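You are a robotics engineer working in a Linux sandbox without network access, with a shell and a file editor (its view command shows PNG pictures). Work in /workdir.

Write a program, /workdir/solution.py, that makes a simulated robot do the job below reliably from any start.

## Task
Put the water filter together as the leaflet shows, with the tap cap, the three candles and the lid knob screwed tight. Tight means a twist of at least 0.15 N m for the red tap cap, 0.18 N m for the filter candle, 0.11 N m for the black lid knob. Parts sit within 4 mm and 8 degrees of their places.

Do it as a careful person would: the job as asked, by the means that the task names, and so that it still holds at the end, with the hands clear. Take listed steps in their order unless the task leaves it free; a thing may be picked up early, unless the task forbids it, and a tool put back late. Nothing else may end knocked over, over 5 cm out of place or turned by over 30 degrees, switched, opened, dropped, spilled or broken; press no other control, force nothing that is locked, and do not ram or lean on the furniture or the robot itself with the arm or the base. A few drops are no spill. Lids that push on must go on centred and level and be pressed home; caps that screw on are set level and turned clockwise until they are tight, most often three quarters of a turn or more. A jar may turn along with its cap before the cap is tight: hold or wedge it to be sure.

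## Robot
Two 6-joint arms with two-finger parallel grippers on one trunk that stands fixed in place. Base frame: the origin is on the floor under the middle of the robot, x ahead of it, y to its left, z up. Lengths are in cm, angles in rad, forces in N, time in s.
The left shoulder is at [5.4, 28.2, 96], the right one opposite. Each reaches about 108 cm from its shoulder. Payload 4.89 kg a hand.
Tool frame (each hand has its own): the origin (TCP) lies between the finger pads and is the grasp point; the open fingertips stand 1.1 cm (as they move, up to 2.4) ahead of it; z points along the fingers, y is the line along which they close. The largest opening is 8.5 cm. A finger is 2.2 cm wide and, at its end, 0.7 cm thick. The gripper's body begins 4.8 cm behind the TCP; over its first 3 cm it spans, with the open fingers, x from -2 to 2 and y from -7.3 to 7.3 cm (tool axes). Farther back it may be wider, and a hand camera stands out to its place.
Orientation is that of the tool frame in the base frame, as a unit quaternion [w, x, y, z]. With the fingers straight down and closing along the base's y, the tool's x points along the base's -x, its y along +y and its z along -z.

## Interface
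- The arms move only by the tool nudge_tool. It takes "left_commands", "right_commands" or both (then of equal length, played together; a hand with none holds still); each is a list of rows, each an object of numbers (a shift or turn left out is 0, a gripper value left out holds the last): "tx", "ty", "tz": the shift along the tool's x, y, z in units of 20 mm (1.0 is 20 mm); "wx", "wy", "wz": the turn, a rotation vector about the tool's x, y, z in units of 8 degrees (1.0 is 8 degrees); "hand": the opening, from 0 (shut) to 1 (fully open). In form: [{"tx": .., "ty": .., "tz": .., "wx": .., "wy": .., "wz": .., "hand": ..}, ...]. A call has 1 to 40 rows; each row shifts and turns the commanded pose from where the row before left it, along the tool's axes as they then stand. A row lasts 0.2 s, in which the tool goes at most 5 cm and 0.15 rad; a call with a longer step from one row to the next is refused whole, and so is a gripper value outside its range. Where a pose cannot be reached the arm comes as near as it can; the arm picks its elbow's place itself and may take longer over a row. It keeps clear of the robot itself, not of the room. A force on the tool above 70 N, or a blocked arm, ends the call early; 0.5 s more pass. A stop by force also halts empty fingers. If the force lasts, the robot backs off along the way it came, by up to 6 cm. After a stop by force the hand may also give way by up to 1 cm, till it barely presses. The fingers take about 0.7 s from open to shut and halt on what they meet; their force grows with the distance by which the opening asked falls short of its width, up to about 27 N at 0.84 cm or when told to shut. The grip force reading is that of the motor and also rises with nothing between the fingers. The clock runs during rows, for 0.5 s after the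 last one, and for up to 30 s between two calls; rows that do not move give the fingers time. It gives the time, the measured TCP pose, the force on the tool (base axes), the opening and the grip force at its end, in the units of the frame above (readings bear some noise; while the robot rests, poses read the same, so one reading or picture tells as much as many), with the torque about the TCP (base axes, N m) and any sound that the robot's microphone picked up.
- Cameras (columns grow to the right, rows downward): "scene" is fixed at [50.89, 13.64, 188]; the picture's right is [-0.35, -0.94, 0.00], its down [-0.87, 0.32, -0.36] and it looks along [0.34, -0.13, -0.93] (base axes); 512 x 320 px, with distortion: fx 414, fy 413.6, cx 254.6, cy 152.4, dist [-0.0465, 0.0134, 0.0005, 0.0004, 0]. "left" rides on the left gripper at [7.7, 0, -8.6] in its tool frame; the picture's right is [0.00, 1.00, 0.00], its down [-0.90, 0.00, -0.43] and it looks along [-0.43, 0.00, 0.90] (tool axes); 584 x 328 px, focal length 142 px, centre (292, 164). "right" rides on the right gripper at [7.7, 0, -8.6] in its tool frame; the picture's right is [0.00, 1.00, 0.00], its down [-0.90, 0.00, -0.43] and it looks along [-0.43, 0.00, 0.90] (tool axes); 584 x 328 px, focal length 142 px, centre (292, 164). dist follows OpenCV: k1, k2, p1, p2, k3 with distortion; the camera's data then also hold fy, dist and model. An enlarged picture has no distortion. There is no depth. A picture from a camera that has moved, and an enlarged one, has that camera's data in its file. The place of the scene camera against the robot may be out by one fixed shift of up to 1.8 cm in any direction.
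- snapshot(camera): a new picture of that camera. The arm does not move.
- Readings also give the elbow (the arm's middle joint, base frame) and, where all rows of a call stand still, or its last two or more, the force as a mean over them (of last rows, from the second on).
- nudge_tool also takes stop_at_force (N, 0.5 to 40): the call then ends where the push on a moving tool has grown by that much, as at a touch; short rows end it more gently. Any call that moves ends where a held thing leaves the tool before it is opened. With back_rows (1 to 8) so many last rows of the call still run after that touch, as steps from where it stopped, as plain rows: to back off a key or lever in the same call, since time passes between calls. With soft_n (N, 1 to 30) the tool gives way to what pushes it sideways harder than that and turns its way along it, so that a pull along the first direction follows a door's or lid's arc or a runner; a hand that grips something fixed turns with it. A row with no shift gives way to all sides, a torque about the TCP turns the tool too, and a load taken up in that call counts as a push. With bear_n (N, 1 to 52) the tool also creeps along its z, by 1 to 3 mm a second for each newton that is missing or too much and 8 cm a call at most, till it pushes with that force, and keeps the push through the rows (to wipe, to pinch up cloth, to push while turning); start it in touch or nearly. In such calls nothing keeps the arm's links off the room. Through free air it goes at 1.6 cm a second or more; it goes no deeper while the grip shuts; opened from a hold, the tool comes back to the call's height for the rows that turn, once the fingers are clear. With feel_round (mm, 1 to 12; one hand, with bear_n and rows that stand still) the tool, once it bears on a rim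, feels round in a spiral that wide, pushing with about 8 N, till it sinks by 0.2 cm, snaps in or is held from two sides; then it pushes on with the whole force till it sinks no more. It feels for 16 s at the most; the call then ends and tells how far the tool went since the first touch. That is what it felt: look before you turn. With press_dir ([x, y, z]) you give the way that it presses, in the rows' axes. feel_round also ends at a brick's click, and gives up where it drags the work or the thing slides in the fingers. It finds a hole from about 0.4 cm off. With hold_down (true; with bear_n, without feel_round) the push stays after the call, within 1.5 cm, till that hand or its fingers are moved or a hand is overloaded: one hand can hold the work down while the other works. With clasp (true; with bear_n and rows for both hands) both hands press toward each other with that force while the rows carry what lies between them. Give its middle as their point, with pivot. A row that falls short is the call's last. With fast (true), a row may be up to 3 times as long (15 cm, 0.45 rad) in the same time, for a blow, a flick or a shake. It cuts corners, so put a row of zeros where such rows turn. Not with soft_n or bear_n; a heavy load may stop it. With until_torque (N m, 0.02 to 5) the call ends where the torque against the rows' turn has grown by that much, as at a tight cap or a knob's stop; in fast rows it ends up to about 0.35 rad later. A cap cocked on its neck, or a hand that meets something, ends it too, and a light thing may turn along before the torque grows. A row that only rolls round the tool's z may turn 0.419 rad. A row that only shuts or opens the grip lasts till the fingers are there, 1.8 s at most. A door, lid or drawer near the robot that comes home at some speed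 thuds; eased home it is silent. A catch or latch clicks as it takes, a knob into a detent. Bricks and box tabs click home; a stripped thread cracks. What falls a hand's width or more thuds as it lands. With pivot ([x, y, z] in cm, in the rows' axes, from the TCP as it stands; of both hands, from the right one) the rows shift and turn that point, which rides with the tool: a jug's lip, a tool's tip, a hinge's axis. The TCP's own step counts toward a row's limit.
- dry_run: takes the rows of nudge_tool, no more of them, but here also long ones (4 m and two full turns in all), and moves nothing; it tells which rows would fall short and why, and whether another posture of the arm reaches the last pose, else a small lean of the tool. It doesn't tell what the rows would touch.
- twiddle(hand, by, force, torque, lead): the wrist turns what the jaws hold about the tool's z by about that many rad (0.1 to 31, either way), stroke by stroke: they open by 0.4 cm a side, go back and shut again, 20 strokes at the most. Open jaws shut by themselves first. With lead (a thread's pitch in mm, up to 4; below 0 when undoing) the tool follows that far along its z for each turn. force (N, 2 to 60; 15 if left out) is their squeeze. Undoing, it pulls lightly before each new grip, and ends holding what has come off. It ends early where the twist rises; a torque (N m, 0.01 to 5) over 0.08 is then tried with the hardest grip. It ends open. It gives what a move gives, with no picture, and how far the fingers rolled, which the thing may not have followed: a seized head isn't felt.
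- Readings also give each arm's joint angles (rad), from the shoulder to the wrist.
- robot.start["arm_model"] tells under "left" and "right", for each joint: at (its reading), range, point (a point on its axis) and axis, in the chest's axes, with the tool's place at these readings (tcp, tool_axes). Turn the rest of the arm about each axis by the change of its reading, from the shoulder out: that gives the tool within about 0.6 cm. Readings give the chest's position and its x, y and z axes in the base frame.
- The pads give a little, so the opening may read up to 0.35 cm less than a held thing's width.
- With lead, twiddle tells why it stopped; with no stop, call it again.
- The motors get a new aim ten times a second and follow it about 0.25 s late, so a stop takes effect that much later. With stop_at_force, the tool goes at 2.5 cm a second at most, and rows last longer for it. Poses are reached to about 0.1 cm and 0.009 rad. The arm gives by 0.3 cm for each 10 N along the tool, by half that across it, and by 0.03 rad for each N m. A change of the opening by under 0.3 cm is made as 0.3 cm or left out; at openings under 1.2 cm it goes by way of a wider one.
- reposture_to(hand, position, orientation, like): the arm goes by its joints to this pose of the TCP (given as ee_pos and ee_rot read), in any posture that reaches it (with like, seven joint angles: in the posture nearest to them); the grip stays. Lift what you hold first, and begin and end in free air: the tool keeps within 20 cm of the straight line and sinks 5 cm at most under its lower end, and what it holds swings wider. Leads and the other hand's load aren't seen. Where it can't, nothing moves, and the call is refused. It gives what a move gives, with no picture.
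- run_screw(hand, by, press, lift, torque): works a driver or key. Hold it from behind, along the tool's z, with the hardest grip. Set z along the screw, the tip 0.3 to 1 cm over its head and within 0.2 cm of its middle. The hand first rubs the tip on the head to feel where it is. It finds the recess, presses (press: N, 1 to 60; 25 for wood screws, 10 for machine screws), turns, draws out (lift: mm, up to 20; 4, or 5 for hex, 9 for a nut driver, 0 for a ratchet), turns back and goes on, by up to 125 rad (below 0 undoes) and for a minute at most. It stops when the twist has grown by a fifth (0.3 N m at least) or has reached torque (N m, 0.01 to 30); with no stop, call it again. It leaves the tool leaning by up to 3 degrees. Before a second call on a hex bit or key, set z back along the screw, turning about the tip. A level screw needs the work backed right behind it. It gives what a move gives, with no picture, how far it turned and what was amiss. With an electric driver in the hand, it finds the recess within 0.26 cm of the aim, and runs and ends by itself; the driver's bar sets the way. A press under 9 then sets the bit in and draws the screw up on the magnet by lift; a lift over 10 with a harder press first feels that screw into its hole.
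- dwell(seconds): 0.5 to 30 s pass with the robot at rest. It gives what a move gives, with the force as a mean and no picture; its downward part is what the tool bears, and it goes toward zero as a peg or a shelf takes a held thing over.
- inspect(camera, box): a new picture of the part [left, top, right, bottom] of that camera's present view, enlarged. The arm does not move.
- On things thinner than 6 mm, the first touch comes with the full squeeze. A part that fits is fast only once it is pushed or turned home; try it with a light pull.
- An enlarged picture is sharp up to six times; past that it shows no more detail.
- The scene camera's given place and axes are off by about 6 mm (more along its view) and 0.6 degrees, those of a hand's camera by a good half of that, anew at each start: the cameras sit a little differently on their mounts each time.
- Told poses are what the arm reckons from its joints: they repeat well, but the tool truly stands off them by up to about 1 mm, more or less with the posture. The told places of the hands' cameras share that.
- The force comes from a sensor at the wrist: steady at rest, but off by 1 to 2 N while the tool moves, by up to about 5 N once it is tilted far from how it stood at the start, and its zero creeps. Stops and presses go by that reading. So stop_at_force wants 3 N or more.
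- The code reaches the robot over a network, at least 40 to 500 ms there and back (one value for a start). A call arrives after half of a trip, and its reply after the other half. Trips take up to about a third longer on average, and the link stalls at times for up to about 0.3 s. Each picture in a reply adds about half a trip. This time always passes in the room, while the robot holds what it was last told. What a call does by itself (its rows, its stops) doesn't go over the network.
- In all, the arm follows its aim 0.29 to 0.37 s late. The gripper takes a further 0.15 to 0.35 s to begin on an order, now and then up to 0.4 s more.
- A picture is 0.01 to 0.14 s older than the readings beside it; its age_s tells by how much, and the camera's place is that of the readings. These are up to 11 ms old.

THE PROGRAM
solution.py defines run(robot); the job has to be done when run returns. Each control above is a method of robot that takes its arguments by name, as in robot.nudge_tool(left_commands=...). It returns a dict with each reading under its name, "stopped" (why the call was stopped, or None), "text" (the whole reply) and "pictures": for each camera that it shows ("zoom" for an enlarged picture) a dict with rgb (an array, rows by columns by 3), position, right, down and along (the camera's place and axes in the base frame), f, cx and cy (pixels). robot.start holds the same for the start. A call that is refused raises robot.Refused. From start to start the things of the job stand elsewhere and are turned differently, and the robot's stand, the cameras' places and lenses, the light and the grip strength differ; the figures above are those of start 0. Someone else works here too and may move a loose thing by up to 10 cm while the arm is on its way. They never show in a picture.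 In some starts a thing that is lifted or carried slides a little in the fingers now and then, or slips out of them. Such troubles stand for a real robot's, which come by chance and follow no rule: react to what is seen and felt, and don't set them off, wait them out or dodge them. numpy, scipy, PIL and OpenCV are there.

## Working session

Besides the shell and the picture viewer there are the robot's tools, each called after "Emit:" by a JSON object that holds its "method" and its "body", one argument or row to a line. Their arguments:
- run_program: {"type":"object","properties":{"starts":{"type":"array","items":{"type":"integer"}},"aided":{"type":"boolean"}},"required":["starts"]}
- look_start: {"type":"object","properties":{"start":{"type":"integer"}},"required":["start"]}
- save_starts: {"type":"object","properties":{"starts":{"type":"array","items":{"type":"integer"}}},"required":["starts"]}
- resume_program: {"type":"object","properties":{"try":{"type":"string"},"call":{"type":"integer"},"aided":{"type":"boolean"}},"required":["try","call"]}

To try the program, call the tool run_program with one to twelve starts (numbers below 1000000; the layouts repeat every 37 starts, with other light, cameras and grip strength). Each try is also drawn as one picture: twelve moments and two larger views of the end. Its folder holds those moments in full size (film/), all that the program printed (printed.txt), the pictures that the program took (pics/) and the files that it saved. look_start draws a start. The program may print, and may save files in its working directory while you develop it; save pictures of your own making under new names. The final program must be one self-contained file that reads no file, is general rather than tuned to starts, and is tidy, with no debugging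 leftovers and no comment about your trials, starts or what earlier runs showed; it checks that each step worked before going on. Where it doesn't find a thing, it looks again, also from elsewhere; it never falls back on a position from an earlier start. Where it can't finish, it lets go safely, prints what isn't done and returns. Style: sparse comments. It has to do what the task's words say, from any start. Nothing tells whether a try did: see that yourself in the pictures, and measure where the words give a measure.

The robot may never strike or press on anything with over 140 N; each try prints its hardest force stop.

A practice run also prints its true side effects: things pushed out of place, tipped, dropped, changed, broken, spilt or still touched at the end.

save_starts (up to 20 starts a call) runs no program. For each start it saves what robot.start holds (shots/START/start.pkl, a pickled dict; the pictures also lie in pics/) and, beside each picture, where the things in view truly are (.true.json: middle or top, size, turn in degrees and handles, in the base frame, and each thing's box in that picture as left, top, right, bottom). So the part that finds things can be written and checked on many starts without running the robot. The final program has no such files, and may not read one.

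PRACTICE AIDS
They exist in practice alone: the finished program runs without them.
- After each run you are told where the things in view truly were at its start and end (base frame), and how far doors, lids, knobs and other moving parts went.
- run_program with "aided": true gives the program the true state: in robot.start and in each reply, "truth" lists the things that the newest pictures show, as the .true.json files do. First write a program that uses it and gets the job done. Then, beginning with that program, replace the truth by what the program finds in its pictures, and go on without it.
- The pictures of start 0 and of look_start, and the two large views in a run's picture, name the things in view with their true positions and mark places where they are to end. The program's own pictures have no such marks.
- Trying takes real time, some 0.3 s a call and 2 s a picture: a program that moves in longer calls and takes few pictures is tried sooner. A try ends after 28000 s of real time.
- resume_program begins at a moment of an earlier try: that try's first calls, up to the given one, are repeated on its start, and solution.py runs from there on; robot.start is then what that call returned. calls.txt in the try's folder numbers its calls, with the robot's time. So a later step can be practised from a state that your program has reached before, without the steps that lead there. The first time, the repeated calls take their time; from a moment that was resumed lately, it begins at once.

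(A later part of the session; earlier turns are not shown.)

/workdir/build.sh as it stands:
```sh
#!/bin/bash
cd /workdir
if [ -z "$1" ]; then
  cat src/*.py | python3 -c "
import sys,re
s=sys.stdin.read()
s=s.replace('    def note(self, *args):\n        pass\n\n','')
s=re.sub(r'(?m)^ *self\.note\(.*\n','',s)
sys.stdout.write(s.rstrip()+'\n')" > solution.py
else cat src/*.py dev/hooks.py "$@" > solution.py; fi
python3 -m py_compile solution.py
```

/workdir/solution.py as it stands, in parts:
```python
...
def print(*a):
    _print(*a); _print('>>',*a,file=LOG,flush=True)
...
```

Emit:
{"method": "run_program", "body": {
  "starts": [5,9,37,40,44,50,53,56],
  "aided": true
}}

```text
start 5: the program ran to its end; ended at 1345 s after 654 calls; force stops 0; side effects: none; picture: runs/045_start5/film.png
truly, at the start (base frame, cm): steel lower tank middle [83.9, -3.6, 80.2], turned -92.0 degrees; orange valve pin middle [67.8, -7.7, 75.7], turned -109.0 degrees; mineral cartridge middle [69.6, -26.3, 77.4], turned -93.0 degrees; candle plate middle [97.9, 16.6, 75.6], turned -101.0 degrees; black washer middle [100.3, 36.8, 75.5], turned -81.0 degrees; black washer middle [93.9, 35.8, 75.5], turned -81.0 degrees; black washer middle [87.4, 34.8, 75.5], turned -81.0 degrees; yellow sealing ring middle [72.7, 39.3, 74.4], turned -107.0 degrees; clear upper tank middle [72.2, -41.3, 79.0], turned -86.0 degrees; blue sieve middle [94.8, -21.5, 74.9], turned -90.0 degrees; steel lid middle [78.2, 16.3, 76.1], turned -93.0 degrees; red tap cap middle [68.2, -16.6, 75.5], turned -107.0 degrees; filter candle middle [74.0, -16.0, 77.6], turned -89.0 degrees; filter candle middle [82.0, -17.4, 77.6], turned -85.0 degrees; filter candle middle [77.2, -25.4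, 77.6], turned -72.0 degrees; black lid knob middle [91.1, -40.2, 75.2], turned -89.0 degrees
truly, at the end (base frame, cm): steel lower tank middle [83.8, -3.6, 80.2], turned -93.0 degrees; orange valve pin middle [74.4, -3.1, 80.3], turned -113.0 degrees; mineral cartridge middle [86.4, -3.8, 80.8], turned -61.0 degrees; candle plate middle [86.5, -3.8, 87.3], turned -95.0 degrees; black washer middle [84.9, -0.1, 87.2], turned -159.0 degrees; black washer middle [84.2, -7.0, 87.2], turned 167.0 degrees; black washer middle [90.5, -4.2, 87.2], turned -99.0 degrees; yellow sealing ring middle [86.4, -3.8, 87.4], turned 154.0 degrees; clear upper tank middle [86.5, -3.8, 92.9], turned -98.0 degrees; blue sieve middle [86.4, -3.8, 97.4], turned -88.0 degrees; steel lid middle [86.3, -3.8, 99.7], turned -109.0 degrees; red tap cap middle [74.5, -3.1, 81.0], turned -89.0 degrees; filter candle middle [90.5, -4.1, 91.1], turned -50.0 degrees; filter candle middle [84.2, -7.0, 91.1], turned -89.0 degrees; filter candle middle [84.8, -0.1, 91.1], turned -18.0 degrees; black lid knob middle [86.3, -3.8, 101.7], turned -18.0 degrees
AXIS est [-0.23  0.13] true plate [-0.2  -0.03] sieve [-0.2   0.07] lid [-0.3   0.07]
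The filter is put together.
real 2139 cpu 45

start 9: the program ran to its end; ended at 1567 s after 645 calls; force stops 0; side effects: none; picture: runs/045_start9/film.png
truly, at the start (base frame, cm): steel lower tank middle [83.6, -3.1, 80.2], turned -86.0 degrees; orange valve pin middle [66.9, -9.8, 75.7], turned -65.0 degrees; mineral cartridge middle [68.6, -30.2, 77.4], turned -61.0 degrees; candle plate middle [91.9, 20.2, 75.6], turned -93.0 degrees; black washer middle [104.7, 35.1, 75.5], turned -90.0 degrees; black washer middle [98.2, 35.0, 75.5], turned -90.0 degrees; black washer middle [91.7, 35.0, 75.5], turned -90.0 degrees; yellow sealing ring middle [74.4, 40.2, 74.4], turned -93.0 degrees; clear upper tank middle [76.7, -44.3, 79.0], turned -84.0 degrees; blue sieve middle [97.0, -24.5, 74.9], turned -89.0 degrees; steel lid middle [69.6, 17.0, 76.1], turned -88.0 degrees; red tap cap middle [75.1, -16.4, 75.5], turned -52.0 degrees; filter candle middle [81.9, -16.6, 77.6], turned -70.0 degrees; filter candle middle [76.1, -24.1, 77.6], turned -82.0 degrees; filter candle middle [83.4, -29.6, 77.6], turned -92.0 degrees; black lid knob middle [91.2, -38.1, 75.2], turned -104.0 degrees
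truly, at the end (base frame, cm): steel lower tank middle [83.2, -3.1, 80.2], turned -90.0 degrees; orange valve pin middle [73.7, -3.1, 80.3], turned -64.0 degrees; mineral cartridge middle [85.8, -3.1, 80.8], turned -45.0 degrees; candle plate middle [85.8, -3.1, 87.3], turned -91.0 degrees; black washer middle [83.8, 0.4, 87.2], turned -151.0 degrees; black washer middle [83.8, -6.5, 87.2], turned 175.0 degrees; black washer middle [89.7, -3.2, 87.2], turned -90.0 degrees; yellow sealing ring middle [85.7, -3.1, 87.4], turned 176.0 degrees; clear upper tank middle [85.8, -3.2, 92.9], turned -95.0 degrees; blue sieve middle [85.8, -3.1, 97.4], turned -82.0 degrees; steel lid middle [85.7, -3.1, 99.7], turned -116.0 degrees; red tap cap middle [73.8, -3.0, 81.0], turned -13.0 degrees; filter candle middle [83.9, 0.4, 91.1], turned -36.0 degrees; filter candle middle [89.8, -3.1, 91.1], turned -36.0 degrees; filter candle middle [83.8, -6.5, 91.1], turned -39.0 degrees; black lid knob middle [85.7, -3.1, 101.7], turned -37.0 degrees
AXIS est [-0.2   0.15] true plate [-0.1  0. ] sieve [-0.2  0.1] lid [-0.2  0.1]
The filter is put together.
real 2390 cpu 45

start 37: the program ran to its end; ended at 1500 s after 647 calls; force stops 0; side effects: none; picture: runs/045_start37/film.png
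truly, at the start (base frame, cm): steel lower tank middle [85.5, -2.3, 80.2], turned -93.0 degrees; orange valve pin middle [68.8, -12.5, 75.7], turned -77.0 degrees; mineral cartridge middle [70.5, -31.2, 77.4], turned -113.0 degrees; candle plate middle [93.1, 17.5, 75.6], turned -85.0 degrees; black washer middle [105.7, 37.7, 75.5], turned -69.0 degrees; black washer middle [99.6, 35.4, 75.5], turned -69.0 degrees; black washer middle [93.5, 33.1, 75.5], turned -69.0 degrees; yellow sealing ring middle [73.3, 41.2, 74.4], turned -98.0 degrees; clear upper tank middle [75.5, -43.8, 79.0], turned -91.0 degrees; blue sieve middle [95.6, -20.2, 74.9], turned -90.0 degrees; steel lid middle [70.0, 17.1, 76.1], turned -87.0 degrees; red tap cap middle [66.9, -21.1, 75.5], turned -102.0 degrees; filter candle middle [73.8, -15.4, 77.6], turned -83.0 degrees; filter candle middle [82.9, -22.4, 77.6], turned -122.0 degrees; filter candle middle [75.5, -23.9, 77.6], turned -96.0 degrees; black lid knob middle [80.1, -32.7, 75.2], turned -90.0 degrees
truly, at the end (base frame, cm): steel lower tank middle [85.3, -2.4, 80.2], turned -98.0 degrees; orange valve pin middle [75.9, -1.2, 80.3], turned -63.0 degrees; mineral cartridge middle [87.8, -2.7, 80.8], turned -77.0 degrees; candle plate middle [87.9, -2.8, 87.3], turned -98.0 degrees; black washer middle [85.4, -5.9, 87.2], turned 177.0 degrees; black washer middle [91.9, -3.3, 87.2], turned -99.0 degrees; yellow sealing ring middle [87.8, -2.8, 87.4], turned 160.0 degrees; clear upper tank middle [87.9, -2.8, 92.9], turned -122.0 degrees; blue sieve middle [87.9, -2.7, 97.4], turned -82.0 degrees; steel lid middle [87.8, -2.7, 99.7], turned -112.0 degrees; red tap cap middle [75.9, -1.1, 81.0], turned -112.0 degrees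; filter candle middle [91.8, -3.3, 91.1], turned -44.0 degrees; filter candle middle [85.4, -6.0, 91.1], turned -76.0 degrees; filter candle middle [86.3, 0.9, 91.1], turned -46.0 degrees; black lid knob middle [87.8, -2.7, 101.7], turned -24.0 degrees
AXIS est [-0.34  0.04] true plate [-0.12  0.05] sieve [-0.22  0.05] lid [-0.32  0.05]
The filter is put together.
real 2322 cpu 46

start 40: the program ran to its end; ended at 1621 s after 684 calls; force stops 0; side effects: none; picture: runs/045_start40/film.png
truly, at the start (base frame, cm): steel lower tank middle [82.1, -3.0, 80.2], turned -94.0 degrees; orange valve pin middle [72.3, -14.7, 75.7], turned -70.0 degrees; mineral cartridge middle [71.7, -26.9, 77.4], turned -105.0 degrees; candle plate middle [89.9, 18.6, 75.6], turned -85.0 degrees; black washer middle [109.5, 34.5, 75.5], turned -82.0 degrees; black washer middle [103.1, 33.6, 75.5], turned -82.0 degrees; black washer middle [96.7, 32.6, 75.5], turned -82.0 degrees; yellow sealing ring middle [74.6, 39.7, 74.4], turned -81.0 degrees; clear upper tank middle [83.0, -48.2, 79.0], turned -78.0 degrees; blue sieve middle [91.9, -21.6, 74.9], turned -92.0 degrees; steel lid middle [69.6, 17.9, 76.1], turned -90.0 degrees; red tap cap middle [62.7, -10.3, 75.5], turned -95.0 degrees; filter candle middle [80.0, -16.4, 77.6], turned -74.0 degrees; filter candle middle [80.2, -24.1, 77.6], turned -76.0 degrees; filter candle middle [83.7, -33.5, 77.6], turned -107.0 degrees; black lid knob middle [94.2, -35.2, 75.2], turned -79.0 degrees
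truly, at the end (base frame, cm): steel lower tank middle [82.0, -3.2, 80.2], turned -97.0 degrees; orange valve pin middle [72.6, -2.1, 80.3], turned -62.0 degrees; mineral cartridge middle [84.6, -3.5, 80.8], turned -91.0 degrees; candle plate middle [84.6, -3.4, 87.3], turned -100.0 degrees; black washer middle [83.2, 0.4, 87.2], turned -173.0 degrees; black washer middle [82.1, -6.5, 87.2], turned 163.0 degrees; black washer middle [88.6, -4.2, 87.2], turned -101.0 degrees; yellow sealing ring middle [84.5, -3.4, 87.4], turned 177.0 degrees; clear upper tank middle [84.6, -3.4, 92.9], turned -77.0 degrees; blue sieve middle [84.5, -3.4, 97.4], turned -85.0 degrees; steel lid middle [84.5, -3.4, 99.7], turned -104.0 degrees; red tap cap middle [72.6, -2.0, 81.0], turned -110.0 degrees; filter candle middle [88.5, -4.1, 91.1], turned -65.0 degrees; filter candle middle [83.2, 0.3, 91.1], turned -29.0 degrees; filter candle middle [82.0, -6.5, 91.1], turned -16.0 degrees; black lid knob middle [84.5, -3.4, 101.7], turned -22.0 degrees
Setback: the cap is not where it was.
   [190 nudge_tool] stopped in row 5 (left hand): the held thing left the tool; the commanded pose is now the measured one
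Setback: stopped in row 5 (left hand): the held thing left the tool; the commanded pose is now the measured one.
AXIS est [-0.26 -0.01] true plate [-0.12 -0.  ] sieve [-0.22 -0.1 ] lid [-0.22 -0.1 ]
The filter is put together.
real 2529 cpu 73

start 44: the program ran to its end; ended at 4328 s after 1179 calls; force stops 0; side effects: wf candle0 on the floor; picture: runs/045_start44/film.png
truly, at the start (base frame, cm): steel lower tank middle [85.3, -3.0, 80.2], turned -96.0 degrees; orange valve pin middle [71.7, -14.5, 75.7], turned -98.0 degrees; mineral cartridge middle [65.2, -26.4, 77.4], turned -124.0 degrees; candle plate middle [94.6, 17.8, 75.6], turned -98.0 degrees; black washer middle [107.7, 32.2, 75.5], turned -105.0 degrees; black washer middle [101.4, 33.9, 75.5], turned -105.0 degrees; black washer middle [95.1, 35.5, 75.5], turned -105.0 degrees; yellow sealing ring middle [74.5, 38.6, 74.4], turned -109.0 degrees; clear upper tank middle [81.4, -48.5, 79.0], turned -98.0 degrees; blue sieve middle [96.5, -24.3, 74.9], turned -92.0 degrees; steel lid middle [69.6, 17.6, 76.1], turned -89.0 degrees; red tap cap middle [70.8, -5.9, 75.5], turned -90.0 degrees; filter candle middle [77.6, -15.9, 77.6], turned -88.0 degrees; filter candle middle [73.5, -25.2, 77.6], turned -82.0 degrees; filter candle middle [82.1, -32.4, 77.6], turned -88.0 degrees; black lid knob middle [87.9, -36.0, 75.2], turned -67.0 degrees
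truly, at the end (base frame, cm): steel lower tank middle [85.0, -2.9, 80.2], turned -97.0 degrees; orange valve pin middle [75.7, -1.8, 80.3], turned -78.0 degrees; mineral cartridge middle [87.6, -3.2, 80.8], turned -109.0 degrees; candle plate middle [87.4, -3.3, 87.3], turned -100.0 degrees; black washer middle [86.0, 0.5, 87.2], turned -160.0 degrees; black washer middle [84.7, -6.3, 87.2], turned 177.0 degrees; black washer middle [91.4, -4.0, 87.2], turned -102.0 degrees; yellow sealing ring middle [74.5, 38.6, 74.4], turned -109.0 degrees; clear upper tank middle [81.4, -48.5, 79.0], turned -98.0 degrees; blue sieve middle [96.5, -24.3, 74.9], turned -92.0 degrees; steel lid middle [69.6, 17.6, 76.1], turned -89.0 degrees; red tap cap middle [75.7, -1.8, 81.0], turned -46.0 degrees; filter candle middle [52.1, -18.5, 1.8], turned -135.0 degrees; filter candle middle [86.0, 0.5, 91.1], turned 0.0 degrees; filter candle middle [91.3, -4.0, 91.1], turned -35.0 degrees; black lid knob middle [87.9, -36.0, 75.2], turned -67.0 degrees
Setback: the fingers do not stand round the cap.
   [332 nudge_tool] stopped in row 8 (right hand): the held thing left the tool; the commanded pose is now the measured one
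Setback: stopped in row 8 (right hand): the held thing left the tool; the commanded pose is now the measured one.
   [333 nudge_tool] heard: thud
Setback: cannot find the candle.
Setback: cannot find the candle.
Setback: cannot find the candle.
Setback: cannot reach the candle.
Setback: cannot find the candle.
Stopped: cannot find the candle. Not done: candle, ring, upper tank, sieve, lid, knob.
real 4836 cpu 1715

start 50: the program ran to its end; ended at 1617 s after 650 calls; force stops 0; side effects: none; picture: runs/045_start50/film.png
truly, at the start (base frame, cm): steel lower tank middle [82.2, -1.7, 80.2], turned -89.0 degrees; orange valve pin middle [63.1, -11.3, 75.7], turned -109.0 degrees; mineral cartridge middle [65.9, -28.6, 77.4], turned -95.0 degrees; candle plate middle [95.7, 17.7, 75.6], turned -94.0 degrees; black washer middle [104.1, 36.0, 75.5], turned -83.0 degrees; black washer middle [97.7, 35.2, 75.5], turned -83.0 degrees; black washer middle [91.2, 34.5, 75.5], turned -83.0 degrees; yellow sealing ring middle [70.9, 36.5, 74.4], turned -78.0 degrees; clear upper tank middle [76.3, -42.1, 79.0], turned -85.0 degrees; blue sieve middle [94.5, -24.0, 74.9], turned -87.0 degrees; steel lid middle [73.1, 17.1, 76.1], turned -86.0 degrees; red tap cap middle [72.0, -14.2, 75.5], turned -75.0 degrees; filter candle middle [77.5, -16.5, 77.6], turned -79.0 degrees; filter candle middle [73.9, -23.1, 77.6], turned -73.0 degrees; filter candle middle [82.2, -30.4, 77.6], turned -83.0 degrees; black lid knob middle [91.0, -40.0, 75.2], turned -96.0 degrees
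truly, at the end (base frame, cm): steel lower tank middle [82.1, -1.8, 80.2], turned -89.0 degrees; orange valve pin middle [72.6, -2.0, 80.3], turned -106.0 degrees; mineral cartridge middle [84.6, -1.7, 80.8], turned -77.0 degrees; candle plate middle [84.7, -1.7, 87.3], turned -92.0 degrees; black washer middle [82.8, 1.8, 87.2], turned -141.0 degrees; black washer middle [82.6, -5.1, 87.2], turned 158.0 degrees; black washer middle [88.7, -1.8, 87.2], turned -98.0 degrees; yellow sealing ring middle [84.6, -1.7, 87.4], turned -177.0 degrees; clear upper tank middle [84.7, -1.8, 92.9], turned -87.0 degrees; blue sieve middle [84.6, -1.8, 97.4], turned -75.0 degrees; steel lid middle [84.5, -1.8, 99.7], turned -100.0 degrees; red tap cap middle [72.7, -2.0, 81.0], turned -110.0 degrees; filter candle middle [82.8, 1.9, 91.1], turned -32.0 degrees; filter candle middle [88.7, -1.8, 91.1], turned -24.0 degrees; filter candle middle [82.6, -5.1, 91.1], turned -60.0 degrees; black lid knob middle [84.5, -1.8, 101.7], turned -23.0 degrees
AXIS est [-0.32  0.08] true plate [-0.2  -0.06] sieve [-0.2   0.04] lid [-0.2   0.14]
The filter is put together.
real 2621 cpu 46

start 53: the program ran to its end; ended at 1404 s after 647 calls; force stops 0; side effects: none; picture: runs/045_start53/film.png
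truly, at the start (base frame, cm): steel lower tank middle [83.2, -2.9, 80.2], turned -86.0 degrees; orange valve pin middle [67.9, -1.6, 75.7], turned -71.0 degrees; mineral cartridge middle [73.5, -25.4, 77.4], turned -115.0 degrees; candle plate middle [100.8, 15.8, 75.6], turned -91.0 degrees; black washer middle [103.9, 29.3, 75.5], turned -118.0 degrees; black washer middle [98.1, 32.3, 75.5], turned -118.0 degrees; black washer middle [92.4, 35.3, 75.5], turned -118.0 degrees; yellow sealing ring middle [71.5, 36.4, 74.4], turned -89.0 degrees; clear upper tank middle [78.5, -41.9, 79.0], turned -87.0 degrees; blue sieve middle [93.3, -22.8, 74.9], turned -89.0 degrees; steel lid middle [74.9, 17.0, 76.1], turned -97.0 degrees; red tap cap middle [67.9, -18.3, 75.5], turned -113.0 degrees; filter candle middle [82.0, -16.8, 77.6], turned -86.0 degrees; filter candle middle [75.6, -17.9, 77.6], turned -102.0 degrees; filter candle middle [80.9, -26.8, 77.6], turned -100.0 degrees; black lid knob middle [92.4, -40.0, 75.2], turned -103.0 degrees
truly, at the end (base frame, cm): steel lower tank middle [82.8, -3.2, 80.2], turned -89.0 degrees; orange valve pin middle [73.4, -3.4, 80.3], turned -78.0 degrees; mineral cartridge middle [85.4, -3.1, 80.8], turned -102.0 degrees; candle plate middle [85.5, -3.1, 87.3], turned -91.0 degrees; black washer middle [83.5, 0.4, 87.2], turned -147.0 degrees; black washer middle [83.4, -6.6, 87.2], turned 168.0 degrees; black washer middle [89.4, -3.1, 87.2], turned -98.0 degrees; yellow sealing ring middle [85.4, -3.1, 87.4], turned -178.0 degrees; clear upper tank middle [85.4, -3.1, 92.9], turned -90.0 degrees; blue sieve middle [85.4, -3.1, 97.4], turned -77.0 degrees; steel lid middle [85.3, -3.1, 99.7], turned -118.0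 degrees; red tap cap middle [73.4, -3.4, 81.0], turned -130.0 degrees; filter candle middle [83.4, -6.5, 91.1], turned -86.0 degrees; filter candle middle [89.5, -3.2, 91.1], turned -58.0 degrees; filter candle middle [83.5, 0.4, 91.1], turned -67.0 degrees; black lid knob middle [85.3, -3.1, 101.7], turned -27.0 degrees
AXIS est [-0.1   0.05] true plate [-0.1  -0.06] sieve [0.1  0.04] lid [-0.    0.04]
The filter is put together.
real 2309 cpu 45

start 56: the program ran to its end; ended at 1719 s after 653 calls; force stops 0; side effects: none; picture: runs/045_start56/film.png
truly, at the start (base frame, cm): steel lower tank middle [85.7, -3.4, 80.2], turned -93.0 degrees; orange valve pin middle [70.3, -13.1, 75.7], turned -90.0 degrees; mineral cartridge middle [68.6, -26.0, 77.4], turned -108.0 degrees; candle plate middle [95.0, 17.9, 75.6], turned -115.0 degrees; black washer middle [106.9, 34.9, 75.5], turned -85.0 degrees; black washer middle [100.4, 34.3, 75.5], turned -85.0 degrees; black washer middle [94.0, 33.7, 75.5], turned -85.0 degrees; yellow sealing ring middle [70.5, 40.3, 74.4], turned -105.0 degrees; clear upper tank middle [70.2, -44.2, 79.0], turned -105.0 degrees; blue sieve middle [95.6, -21.7, 74.9], turned -94.0 degrees; steel lid middle [71.8, 15.9, 76.1], turned -79.0 degrees; red tap cap middle [71.3, -8.5, 75.5], turned -85.0 degrees; filter candle middle [79.4, -15.8, 77.6], turned -94.0 degrees; filter candle middle [77.1, -22.9, 77.6], turned -79.0 degrees; filter candle middle [83.6, -28.0, 77.6], turned -89.0 degrees; black lid knob middle [83.7, -36.1, 75.2], turned -70.0 degrees
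truly, at the end (base frame, cm): steel lower tank middle [85.3, -3.6, 80.2], turned -95.0 degrees; orange valve pin middle [75.9, -2.8, 80.3], turned -118.0 degrees; mineral cartridge middle [87.8, -3.8, 80.8], turned -97.0 degrees; candle plate middle [87.9, -3.8, 87.3], turned -97.0 degrees; black washer middle [86.3, -0.1, 87.2], turned -153.0 degrees; black washer middle [85.5, -7.0, 87.2], turned 177.0 degrees; black washer middle [91.9, -4.2, 87.2], turned -99.0 degrees; yellow sealing ring middle [87.8, -3.8, 87.4], turned 153.0 degrees; clear upper tank middle [87.9, -3.8, 92.9], turned -128.0 degrees; blue sieve middle [87.7, -3.8, 97.4], turned -83.0 degrees; steel lid middle [87.8, -3.8, 99.7], turned -99.0 degrees; red tap cap middle [75.9, -2.8, 81.0], turned -97.0 degrees; filter candle middle [86.3, -0.1, 91.1], turned -46.0 degrees; filter candle middle [91.9, -4.3, 91.1], turned -32.0 degrees; filter candle middle [85.5, -7.0, 91.1], turned -27.0 degrees; black lid knob middle [87.8, -3.8, 101.7], turned 0.0 degrees
AXIS est [-0.16 -0.09] true plate [-0.11 -0.02] sieve [-0.11 -0.12] lid [-0.11 -0.12]
The filter is put together.
real 2549 cpu 46
```

```bash
cd /workdir && awk '$1>=325 && $1<=345 || /== step/' runs/045_start44/log.txt | head -50; sed -n 325,340p runs/045_start44/calls.txt | cut -c1-260; grep -n "Setback" -B6 -A6 runs/045_start44/log.txt | sed -n 1,40p
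```

```text
== step 0 pin call 32 t 81
== step 1 cap call 54 t 122
== step 2 cartridge call 196 t 531
== step 3 plate call 225 t 592
== step 4 washer call 253 t 647
== step 5 washer call 275 t 689
== step 6 washer call 297 t 730
== step 7 candle call 318 t 772
325 measure candle [ 73.55 -25.26  74.  ] lean 0.0 0.88 1.00 [-0.01  0.01  0.  ]
328 measure candle [ 73.53 -25.24  74.  ] lean 0.0 0.80 1.00 [-0.02  0.03 -0.  ]
329 width 3.56 24.8
331 load candle [ 73.55 -25.32  75.53] lean 0.3 0.74 0.87 [ 0.02 -0.01  0.04]
336 around lid 0.94 0.46
336 around ring 0.00 0.00
336 around candle 0.09 1.00
336 around upper tank 0.76 1.00
336 around candle 0.74 1.00
336 around knob 0.70 0.89
336 around sieve 0.94 0.53
336 sightings candle [(0.73, array([ 82.09, -32.43,  77.6 ]), 0), (0.69, array([ 78.05, -19.3 ,  77.6 ]), 0), (0.64, array([ 82.07, -32.44,  77.6 ]), 0), (0.59, array([ 78.04, -19.27,  77.6 ]), 0), (np.float64(0.44), array([111.18,  -9.71,  75.8 ]), 90), (np.float64(0.4), array([109.41,  -7.17,  75.8 ]), 90), (np.float64(0.31), array([ 97.24, -21.48,  76.13]), 90), (np.float64(0.28), array([ 55.84, -18.02,  75.8 ]), 90), (np.float64(0.25), array([111.99,  -9.89,  75.8 ]), 90), (np.float64(0.24), array([110.67, -15.74,  75.8 ]), 90), (0.22, array([95.16, -0.97, 75.8 ]), 90), (np.float64(0.2), array([ 97.68, -19.93,  76.13]), 90), (0.18, array([93.69,  9.43, 75.8 ]), 90), (np.float64(0.13), array([110.47, -44.4 ,  75.8 ]), 90), (0.11, array([93.49,  3.47, 75.8 ]), 90), (np.float64(0.0), array([104.1 , -26.66,  75.8 ]), 90)]
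340 examine candle [ 78.06 -19.32  74.  ] lean 0.0 0.78 [ 78.06 -19.32  77.6 ]
340 examine2 candle [ 78.06 -19.32  74.  ] lean 0.0
344 examine candle [111.12 -10.58  73.96] lean 34.9 0.34 [113.18 -10.52  76.91]
344 examine2 candle [111.12 -10.58  73.96] lean 34.9
== step 8 candle call 508 t 1463
== step 9 candle call 680 t 2115
325 788.8 s inspect
326 791.1 s nudge_tool
327 794.5 s nudge_tool
328 795.1 s inspect
329 797.7 s nudge_tool
330 800.0 s nudge_tool
331 800.5 s inspect
332 803.3 s nudge_tool
333 805.8 s nudge_tool
334 808.5 s nudge_tool
335 809.0 s inspect
336 809.7 s inspect
337 821.4 s nudge_tool
338 821.9 s inspect
339 826.6 s nudge_tool
340 827.3 s inspect
52-== step 1 cap call 54 t 122
53-56 measure tap [75.91 -2.1  78.1 ] lean 0.0 0.79 0.87 [ 0.02  0.02 -0.  ]
54-56 plan cap 2.24 [19. 40. 20.] 0
55-58 around candle 0.76 1.00
56-59 measure cap [70.77 -5.9  74.  ] lean 0.0 0.90 1.00 [ 0.03 -0.05 -0.  ]
57-63 measure cap [70.69 -6.56 74.  ] lean 0.0 0.15 1.00 [-0.08 -0.66 -0.  ]
58:>> Setback: the fingers do not stand round the cap.
59-67 around cartridge 0.95 1.00
60-67 around lid 0.93 0.42
61-67 around candle 0.62 1.00
62-67 around ring 0.00 0.00
63-67 around candle 0.74 1.00
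64-67 around upper tank 0.75 1.00
--
227-324 around sieve 0.88 0.93
228-325 measure candle [ 73.55 -25.26  74.  ] lean 0.0 0.88 1.00 [-0.01  0.01  0.  ]
229-328 measure candle [ 73.53 -25.24  74.  ] lean 0.0 0.80 1.00 [-0.02  0.03 -0.  ]
230-329 width 3.56 24.8
231-331 load candle [ 73.55 -25.32  75.53] lean 0.3 0.74 0.87 [ 0.02 -0.01  0.04]
232->>    [332 nudge_tool] stopped in row 8 (right hand): the held thing left the tool; the commanded pose is now the measured one
233:>> Setback: stopped in row 8 (right hand): the held thing left the tool; the commanded pose is now the measured one.
234->>    [333 nudge_tool] heard: thud
235-336 around lid 0.94 0.46
236-336 around ring 0.00 0.00
237-336 around candle 0.09 1.00
238-336 around upper tank 0.76 1.00
239-336 around candle 0.74 1.00
--
550-775 around upper tank 0.00 0.00
551-775 around knob 0.00 0.00
552-775 around sieve 0.93 0.67
553-775 sightings candle [(0.72, array([86.21,  0.43, 90.6 ]), 0), (0.71, array([91.61, -4.15, 90.6 ]), 0), (0.67, array([91.6 , -4.15, 90.6 ]), 0), (0.65, array([86.22,  0.44, 90.6 ]), 0), (0.4, array([83.78,  1.11, 90.6 ]), 180), (0.39, array([83.69,  1.18, 90.6 ]), 180), (0.39, array([96.23, -5.82, 77.6 ]), 180), (0.3, array([82.34, -5.2 , 90.6 ]), 180), (0.28, array([96.05, -5.73, 77.6 ]), 180), (0.26, array([107.66, -10.79,  77.6 ]), 180), (np.float64(0.24), array([ 91.49, -18.15,  75.8 ]), 90), (0.23, array([107.19, -25.97,  75.8 ]), 90), (0.23, array([112.18, -11.53,  75.8 ]), 90), (np.float64(0.23), array([ 89.78, -18.78,  75.8 ]), 90), (0.13, array([108.28, -23.  ,  75.8 ]), 90), (0.11, array([ 98.49, -22.99,  76.13]), 90)]
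554-779 examine candle [93.73 -8.32 74.  ] lean 0.0 0.00 [93.73 -8.32 77.6 ]
555-779 examine2 candle [93.73 -8.32 74.  ] lean 0.0
556:>> Setback: cannot find the candle.
557-784 around lid 0.94 0.45
558-784 around ring 0.00 0.00
559-784 around upper tank 0.76 1.00
560-784 around knob 0.77 1.00
561-784 around sieve 0.94 0.52
```

View /workdir/runs/045_start44/film.png

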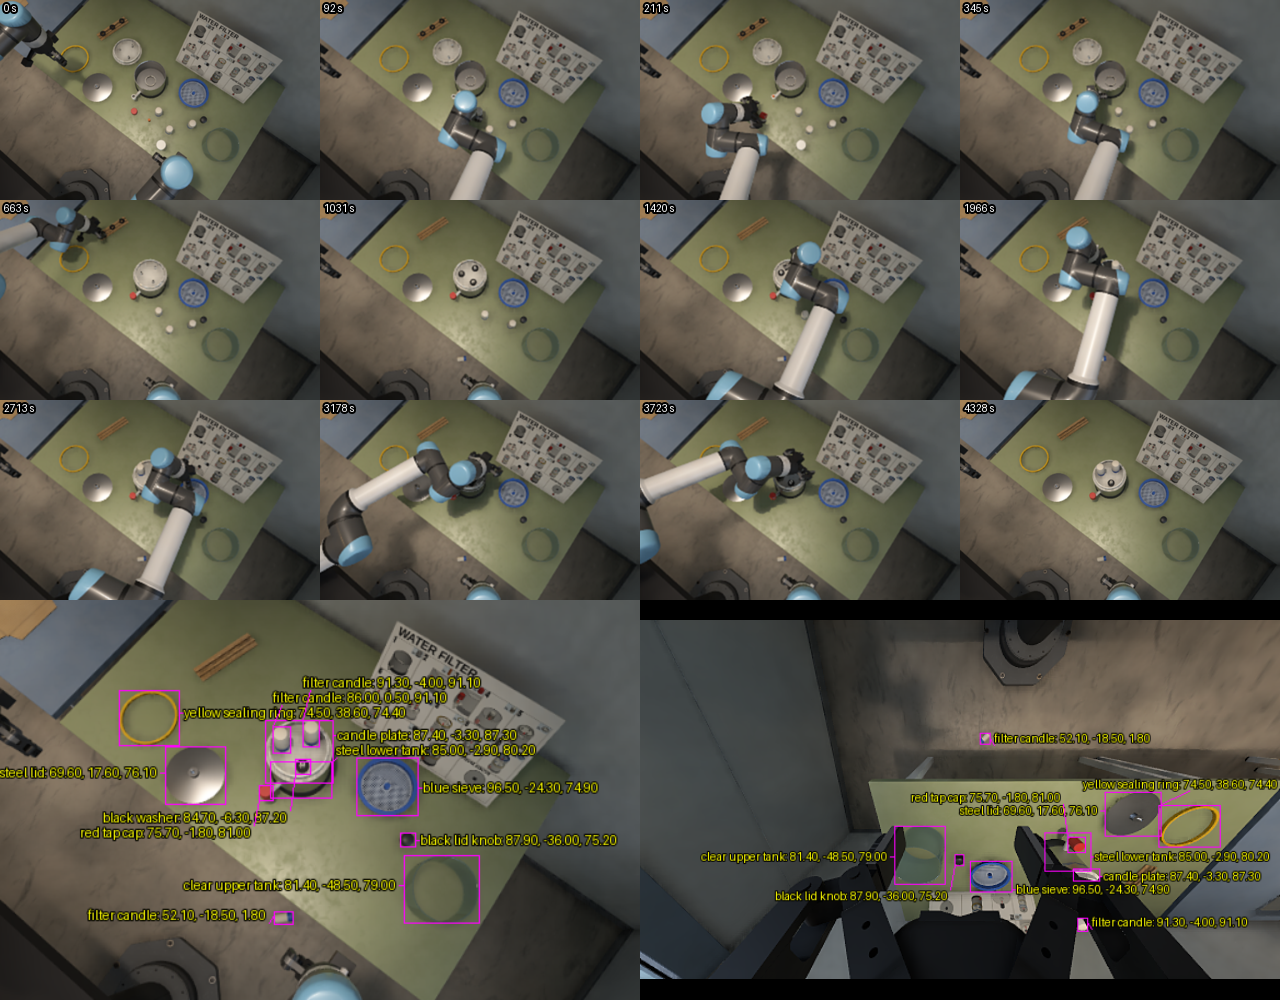

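```bash
cd /workdir && cp -r src tmp/src_045 && ./build.sh && awk 'length>125 {print FILENAME": "FNR": "length": "$0}' solution.py; wc -l solution.py; grep -n "note(\|print(\|open(\|import " solution.py; python3 -m pyflakes solution.py 2>&1 | head; grep -n "#" solution.py
```

```text
solution.py: 443: 129:     guesses = [fit([view], start, others, **options) for start in (body.copy(), slide(view, body.copy(), radius, others, plane))]
solution.py: 516: 128:             seen = body if reach is not None else fit([view], slide(view, body.copy(), 3, others), others, (3, 3, 1) + FLAT[3:])
solution.py: 523: 132:                              offsets + rates @ (seen.pos - body.pos), sure, np.full(len(sure), pixels / 3 if seen is body else 20)))
solution.py: 608: 128:         self.wrist = (tcp - points[5]) @ model['tool_axes'][2], np.linalg.norm(np.cross(tcp - points[5], model['tool_axes'][2]))
solution.py: 990: 132:                 if (body.kind in self.missing() and value > doubt * LEAST_QUALITY[body.kind] and quality(view, body, others)[1] > .4
solution.py: 1003: 131:                     if kind in self.missing() and value > .7 * LEAST_QUALITY[kind] and self.apart(body, self.bodies() + ruled_out):
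solution.py: 1056: 126:             if (arm.spare_reach(pose) > 1.5 and all(unit(eye - body.middle) @ unit(v.eye - body.middle) < .85 for v in unlike)
solution.py: 1194: 138:                         best = min(best, (take + cost(goal, yaw + yaw_change, tilt, side, shut, rise), yaw, yaw + yaw_change, tilt, side))
solution.py: 1198: 130:                 puts = [puts[k - strokes:k + 1].mean() + puts[k - strokes:k + 1].max() if k >= strokes and not over[k] else np.inf
solution.py: 1244: 127:             holds += [(LowGrip(body, along=share * body.shape.height), (foot, foot + np.pi)) for share in (-.3, -.15, .15, .3)]
solution.py: 1249: 130:                 tips = grip is holds[0][0] and tilt == TIP and (body.head_down or body.shape.reversible or np.cos(yaw - foot) > 0)
1572 solution.py
6:from functools import cached_property
7:from itertools import product
9:import cv2
10:import numpy as np
11:from scipy.ndimage import distance_transform_edt, maximum_filter
12:from scipy.spatial.transform import Rotation
1525:                    print(f'While putting the {arm.load.kind} back: {trouble}.')
1538:                print(f'Setback: {trouble}.')
1566:        print('The filter is put together.')
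1568:        print(f'Stopped: {trouble}. Not done: {", ".join(STEPS[job.done:])}.')
1572:        print(f'The hand could not draw back: {trouble}.')
python3.13: No module named pyflakes
58:# ---------------------------------------------------------------- the parts
222:# ---------------------------------------------------------------- seeing
534:# ---------------------------------------------------------------- moving
672:                # rows count in hundredths of a cm and of a degree; what is left over goes into the next row
764:# ---------------------------------------------------------------- the job
867:    # ---- the room
958:    # ---- finding
1168:    # ---- taking
1181:            # a part that leans is propped under its high side, so the fingers close along the level
1326:    # ---- placing
1416:    # ---- checking
1443:    # ---- the steps
```

```bash
cd /workdir && python3 - <<'E'
import ast,re
s=open('solution.py').read()
t=ast.parse(s)
names=[]
for n in ast.walk(t):
    if isinstance(n,(ast.FunctionDef,ast.ClassDef)): names.append(n.name)
for n in t.body:
    if isinstance(n,ast.Assign):
        for x in ast.walk(n.targets[0]):
            if isinstance(x,ast.Name): names.append(x.id)
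for nm in names:
    if len(re.findall(r'\b'+nm+r'\b',s))<2: print('unused',nm)
# unused locals
for f in ast.walk(t):
    if isinstance(f,ast.FunctionDef):
        st={x.id for x in ast.walk(f) if isinstance(x,ast.Name) and isinstance(x.ctx,ast.Store)}|{a.arg for a in f.args.args}
        ld={x.id for x in ast.walk(f) if isinstance(x,ast.Name) and isinstance(x.ctx,ast.Load)}
        u=st-ld-{'_','self'}
        if u: print(f.name,u)
attrs_st={x.attr for x in ast.walk(t) if isinstance(x,ast.Attribute) and isinstance(x.ctx,ast.Store)}
attrs_ld={x.attr for x in ast.walk(t) if isinstance(x,ast.Attribute) and isinstance(x.ctx,ast.Load)}
print(attrs_st-attrs_ld)
E
```

```text
unused run
pose {'side'}
set()
```

```bash
cd /workdir && awk 'length>120 {print FNR": "length": "$0}' solution.py
```

```text
116: 122:                   (7.25, 3.4, .3), (2.7, 3.4, .3), (2.7, 4.5, .5), (2.35, 4.5, .3), (2.35, 3.4, .3), (0, 3.4, 0, 'grey')),
117: 121:     'tap': Shape((0, 0, 0), (1.1, 0, .7), (1.1, 2.8, .7, 'white'), (1, 2.9, .3), (.77, 2.9, .3, 'white'), (.66, 2.78, 1),
328: 123:                 weights.append(np.full(len(points[-1]), shape.edges[i] * min(r * 2 * np.pi / step / len(points[-1]), 1.5)))
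372: 122:         tones = sum(view.sample(view.image, line + k * (normals[:, ::-1] * [1, -1])[:, None]) for k in (-1.5, 0, 1.5)) / 3
443: 129:     guesses = [fit([view], start, others, **options) for start in (body.copy(), slide(view, body.copy(), radius, others, plane))]
492: 122:             value, guess = locate(views, resting(body.kind, np.r_[body.middle[:2], body.bottom], lean @ body.rot), others)
516: 128:             seen = body if reach is not None else fit([view], slide(view, body.copy(), 3, others), others, (3, 3, 1) + FLAT[3:])
523: 132:                              offsets + rates @ (seen.pos - body.pos), sure, np.full(len(sure), pixels / 3 if seen is body else 20)))
608: 128:         self.wrist = (tcp - points[5]) @ model['tool_axes'][2], np.linalg.norm(np.cross(tcp - points[5], model['tool_axes'][2]))
783: 122:     """A hold on a fallen part, across it or by its ends. The fingertips stay off the table, also after a quarter turn."""
805: 122:     from where it finds its own way. If there is a torque it is screwed in until that rises, and then on in steps of snug.
809: 121:         self.side, self.base, self.height, self.entry, self.short, self.caught = side, base, height, entry, short, caught
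843: 125: LEAST_QUALITY = {'tank': .42, 'plate': .7, 'sieve': .5, 'ring': .5, 'upper tank': .3, 'lid': .45, 'cartridge': .5, 'cap': .4,
912: 121:         return self.crowding(points, self.bodies(body)) + .3 * max(0, 3 - spare) + max(0, beyond) + 3 * max(0, 2.5 - low)
976: 121:                 spots = np.array([(x + dx, y + dy * np.sign(y), TABLE) for dx in range(-8, 20) for dy in range(-25, 15)])
978: 121:             yield arm, [arm.picture([142, 0, 442, 168]), arm.picture([188, 75, 396, 192])], (x - 22, 112, y - 38, y + 34)
990: 132:                 if (body.kind in self.missing() and value > doubt * LEAST_QUALITY[body.kind] and quality(view, body, others)[1] > .4
1001: 122:                 sightings = [s for view in views for s in search(view, kind, self.ground, area, 8, SHAPES[kind].postures)]
1003: 131:                     if kind in self.missing() and value > .7 * LEAST_QUALITY[kind] and self.apart(body, self.bodies() + ruled_out):
1047: 122:         """A pose from which the camera has the body in the free part of its picture, and not as in some earlier views."""
1056: 126:             if (arm.spare_reach(pose) > 1.5 and all(unit(eye - body.middle) @ unit(v.eye - body.middle) < .85 for v in unlike)
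1133: 121:         studs = [Body('stud', plate.pos + STUD_RADIUS * heading(k * 120 * DEG) + FLOORS['plate'] * UP) for k in range(3)]
1138: 123:         return wrap(bearing(self.fixed('tank')[0].pos - self.fixed('tap')[0].pos) + PLATE_DRAG - bearing(spoke), 120 * DEG)
1194: 138:                         best = min(best, (take + cost(goal, yaw + yaw_change, tilt, side, shut, rise), yaw, yaw + yaw_change, tilt, side))
1198: 130:                 puts = [puts[k - strokes:k + 1].mean() + puts[k - strokes:k + 1].max() if k >= strokes and not over[k] else np.inf
1200: 122:                 best = min(best, (min(takes) + min(puts) / 2, yaws[np.argmin(takes)], there[np.argmin(puts)], tilt, side))
1240: 123:         """How best to take a fallen part: (cost, grip, yaw, tilt, whether that hold lets it be tipped toward standing)."""
1244: 127:             holds += [(LowGrip(body, along=share * body.shape.height), (foot, foot + np.pi)) for share in (-.3, -.15, .15, .3)]
1249: 130:                 tips = grip is holds[0][0] and tilt == TIP and (body.head_down or body.shape.reversible or np.cos(yaw - foot) > 0)
1251: 124:                 ways.append((cost + (0 if tips else 5 + abs(tilt) + abs(grip.along) + grip.by_ends), grip, yaw, tilt, tips))
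1255: 121:         """A free place for the held part, with the hand at a tilt: (the part as it would lie there, the hand's axes)."""
1261: 122:             goal = resting(arm.load.kind, np.array([x, y * np.sign(arm.shoulder[1]), TABLE]), level @ near @ arm.load.rot)
1273: 121:         """Tips a fallen part a quarter turn toward standing or, with no room for that, only moves it to a free place."""
1342: 123:             if all(self.track(arm, b, .5, least_share=.35) is False for b in [base] + self.fixed(CARRIERS.get(base.kind))):
1344: 121:             if not (arm.creep(pose(seat.entry + 1, aside), trust=1) or arm.creep(pose(seat.entry + .3, aside), trust=1)):
1356: 121:         """Where to hold a part that stands at foot, so that the plate keeps its turn and the lid comes over the tank."""
1451: 121:         """Takes the body to its seat, screws it in if need be, and lets go. Returns the body as it should then stand."""
```

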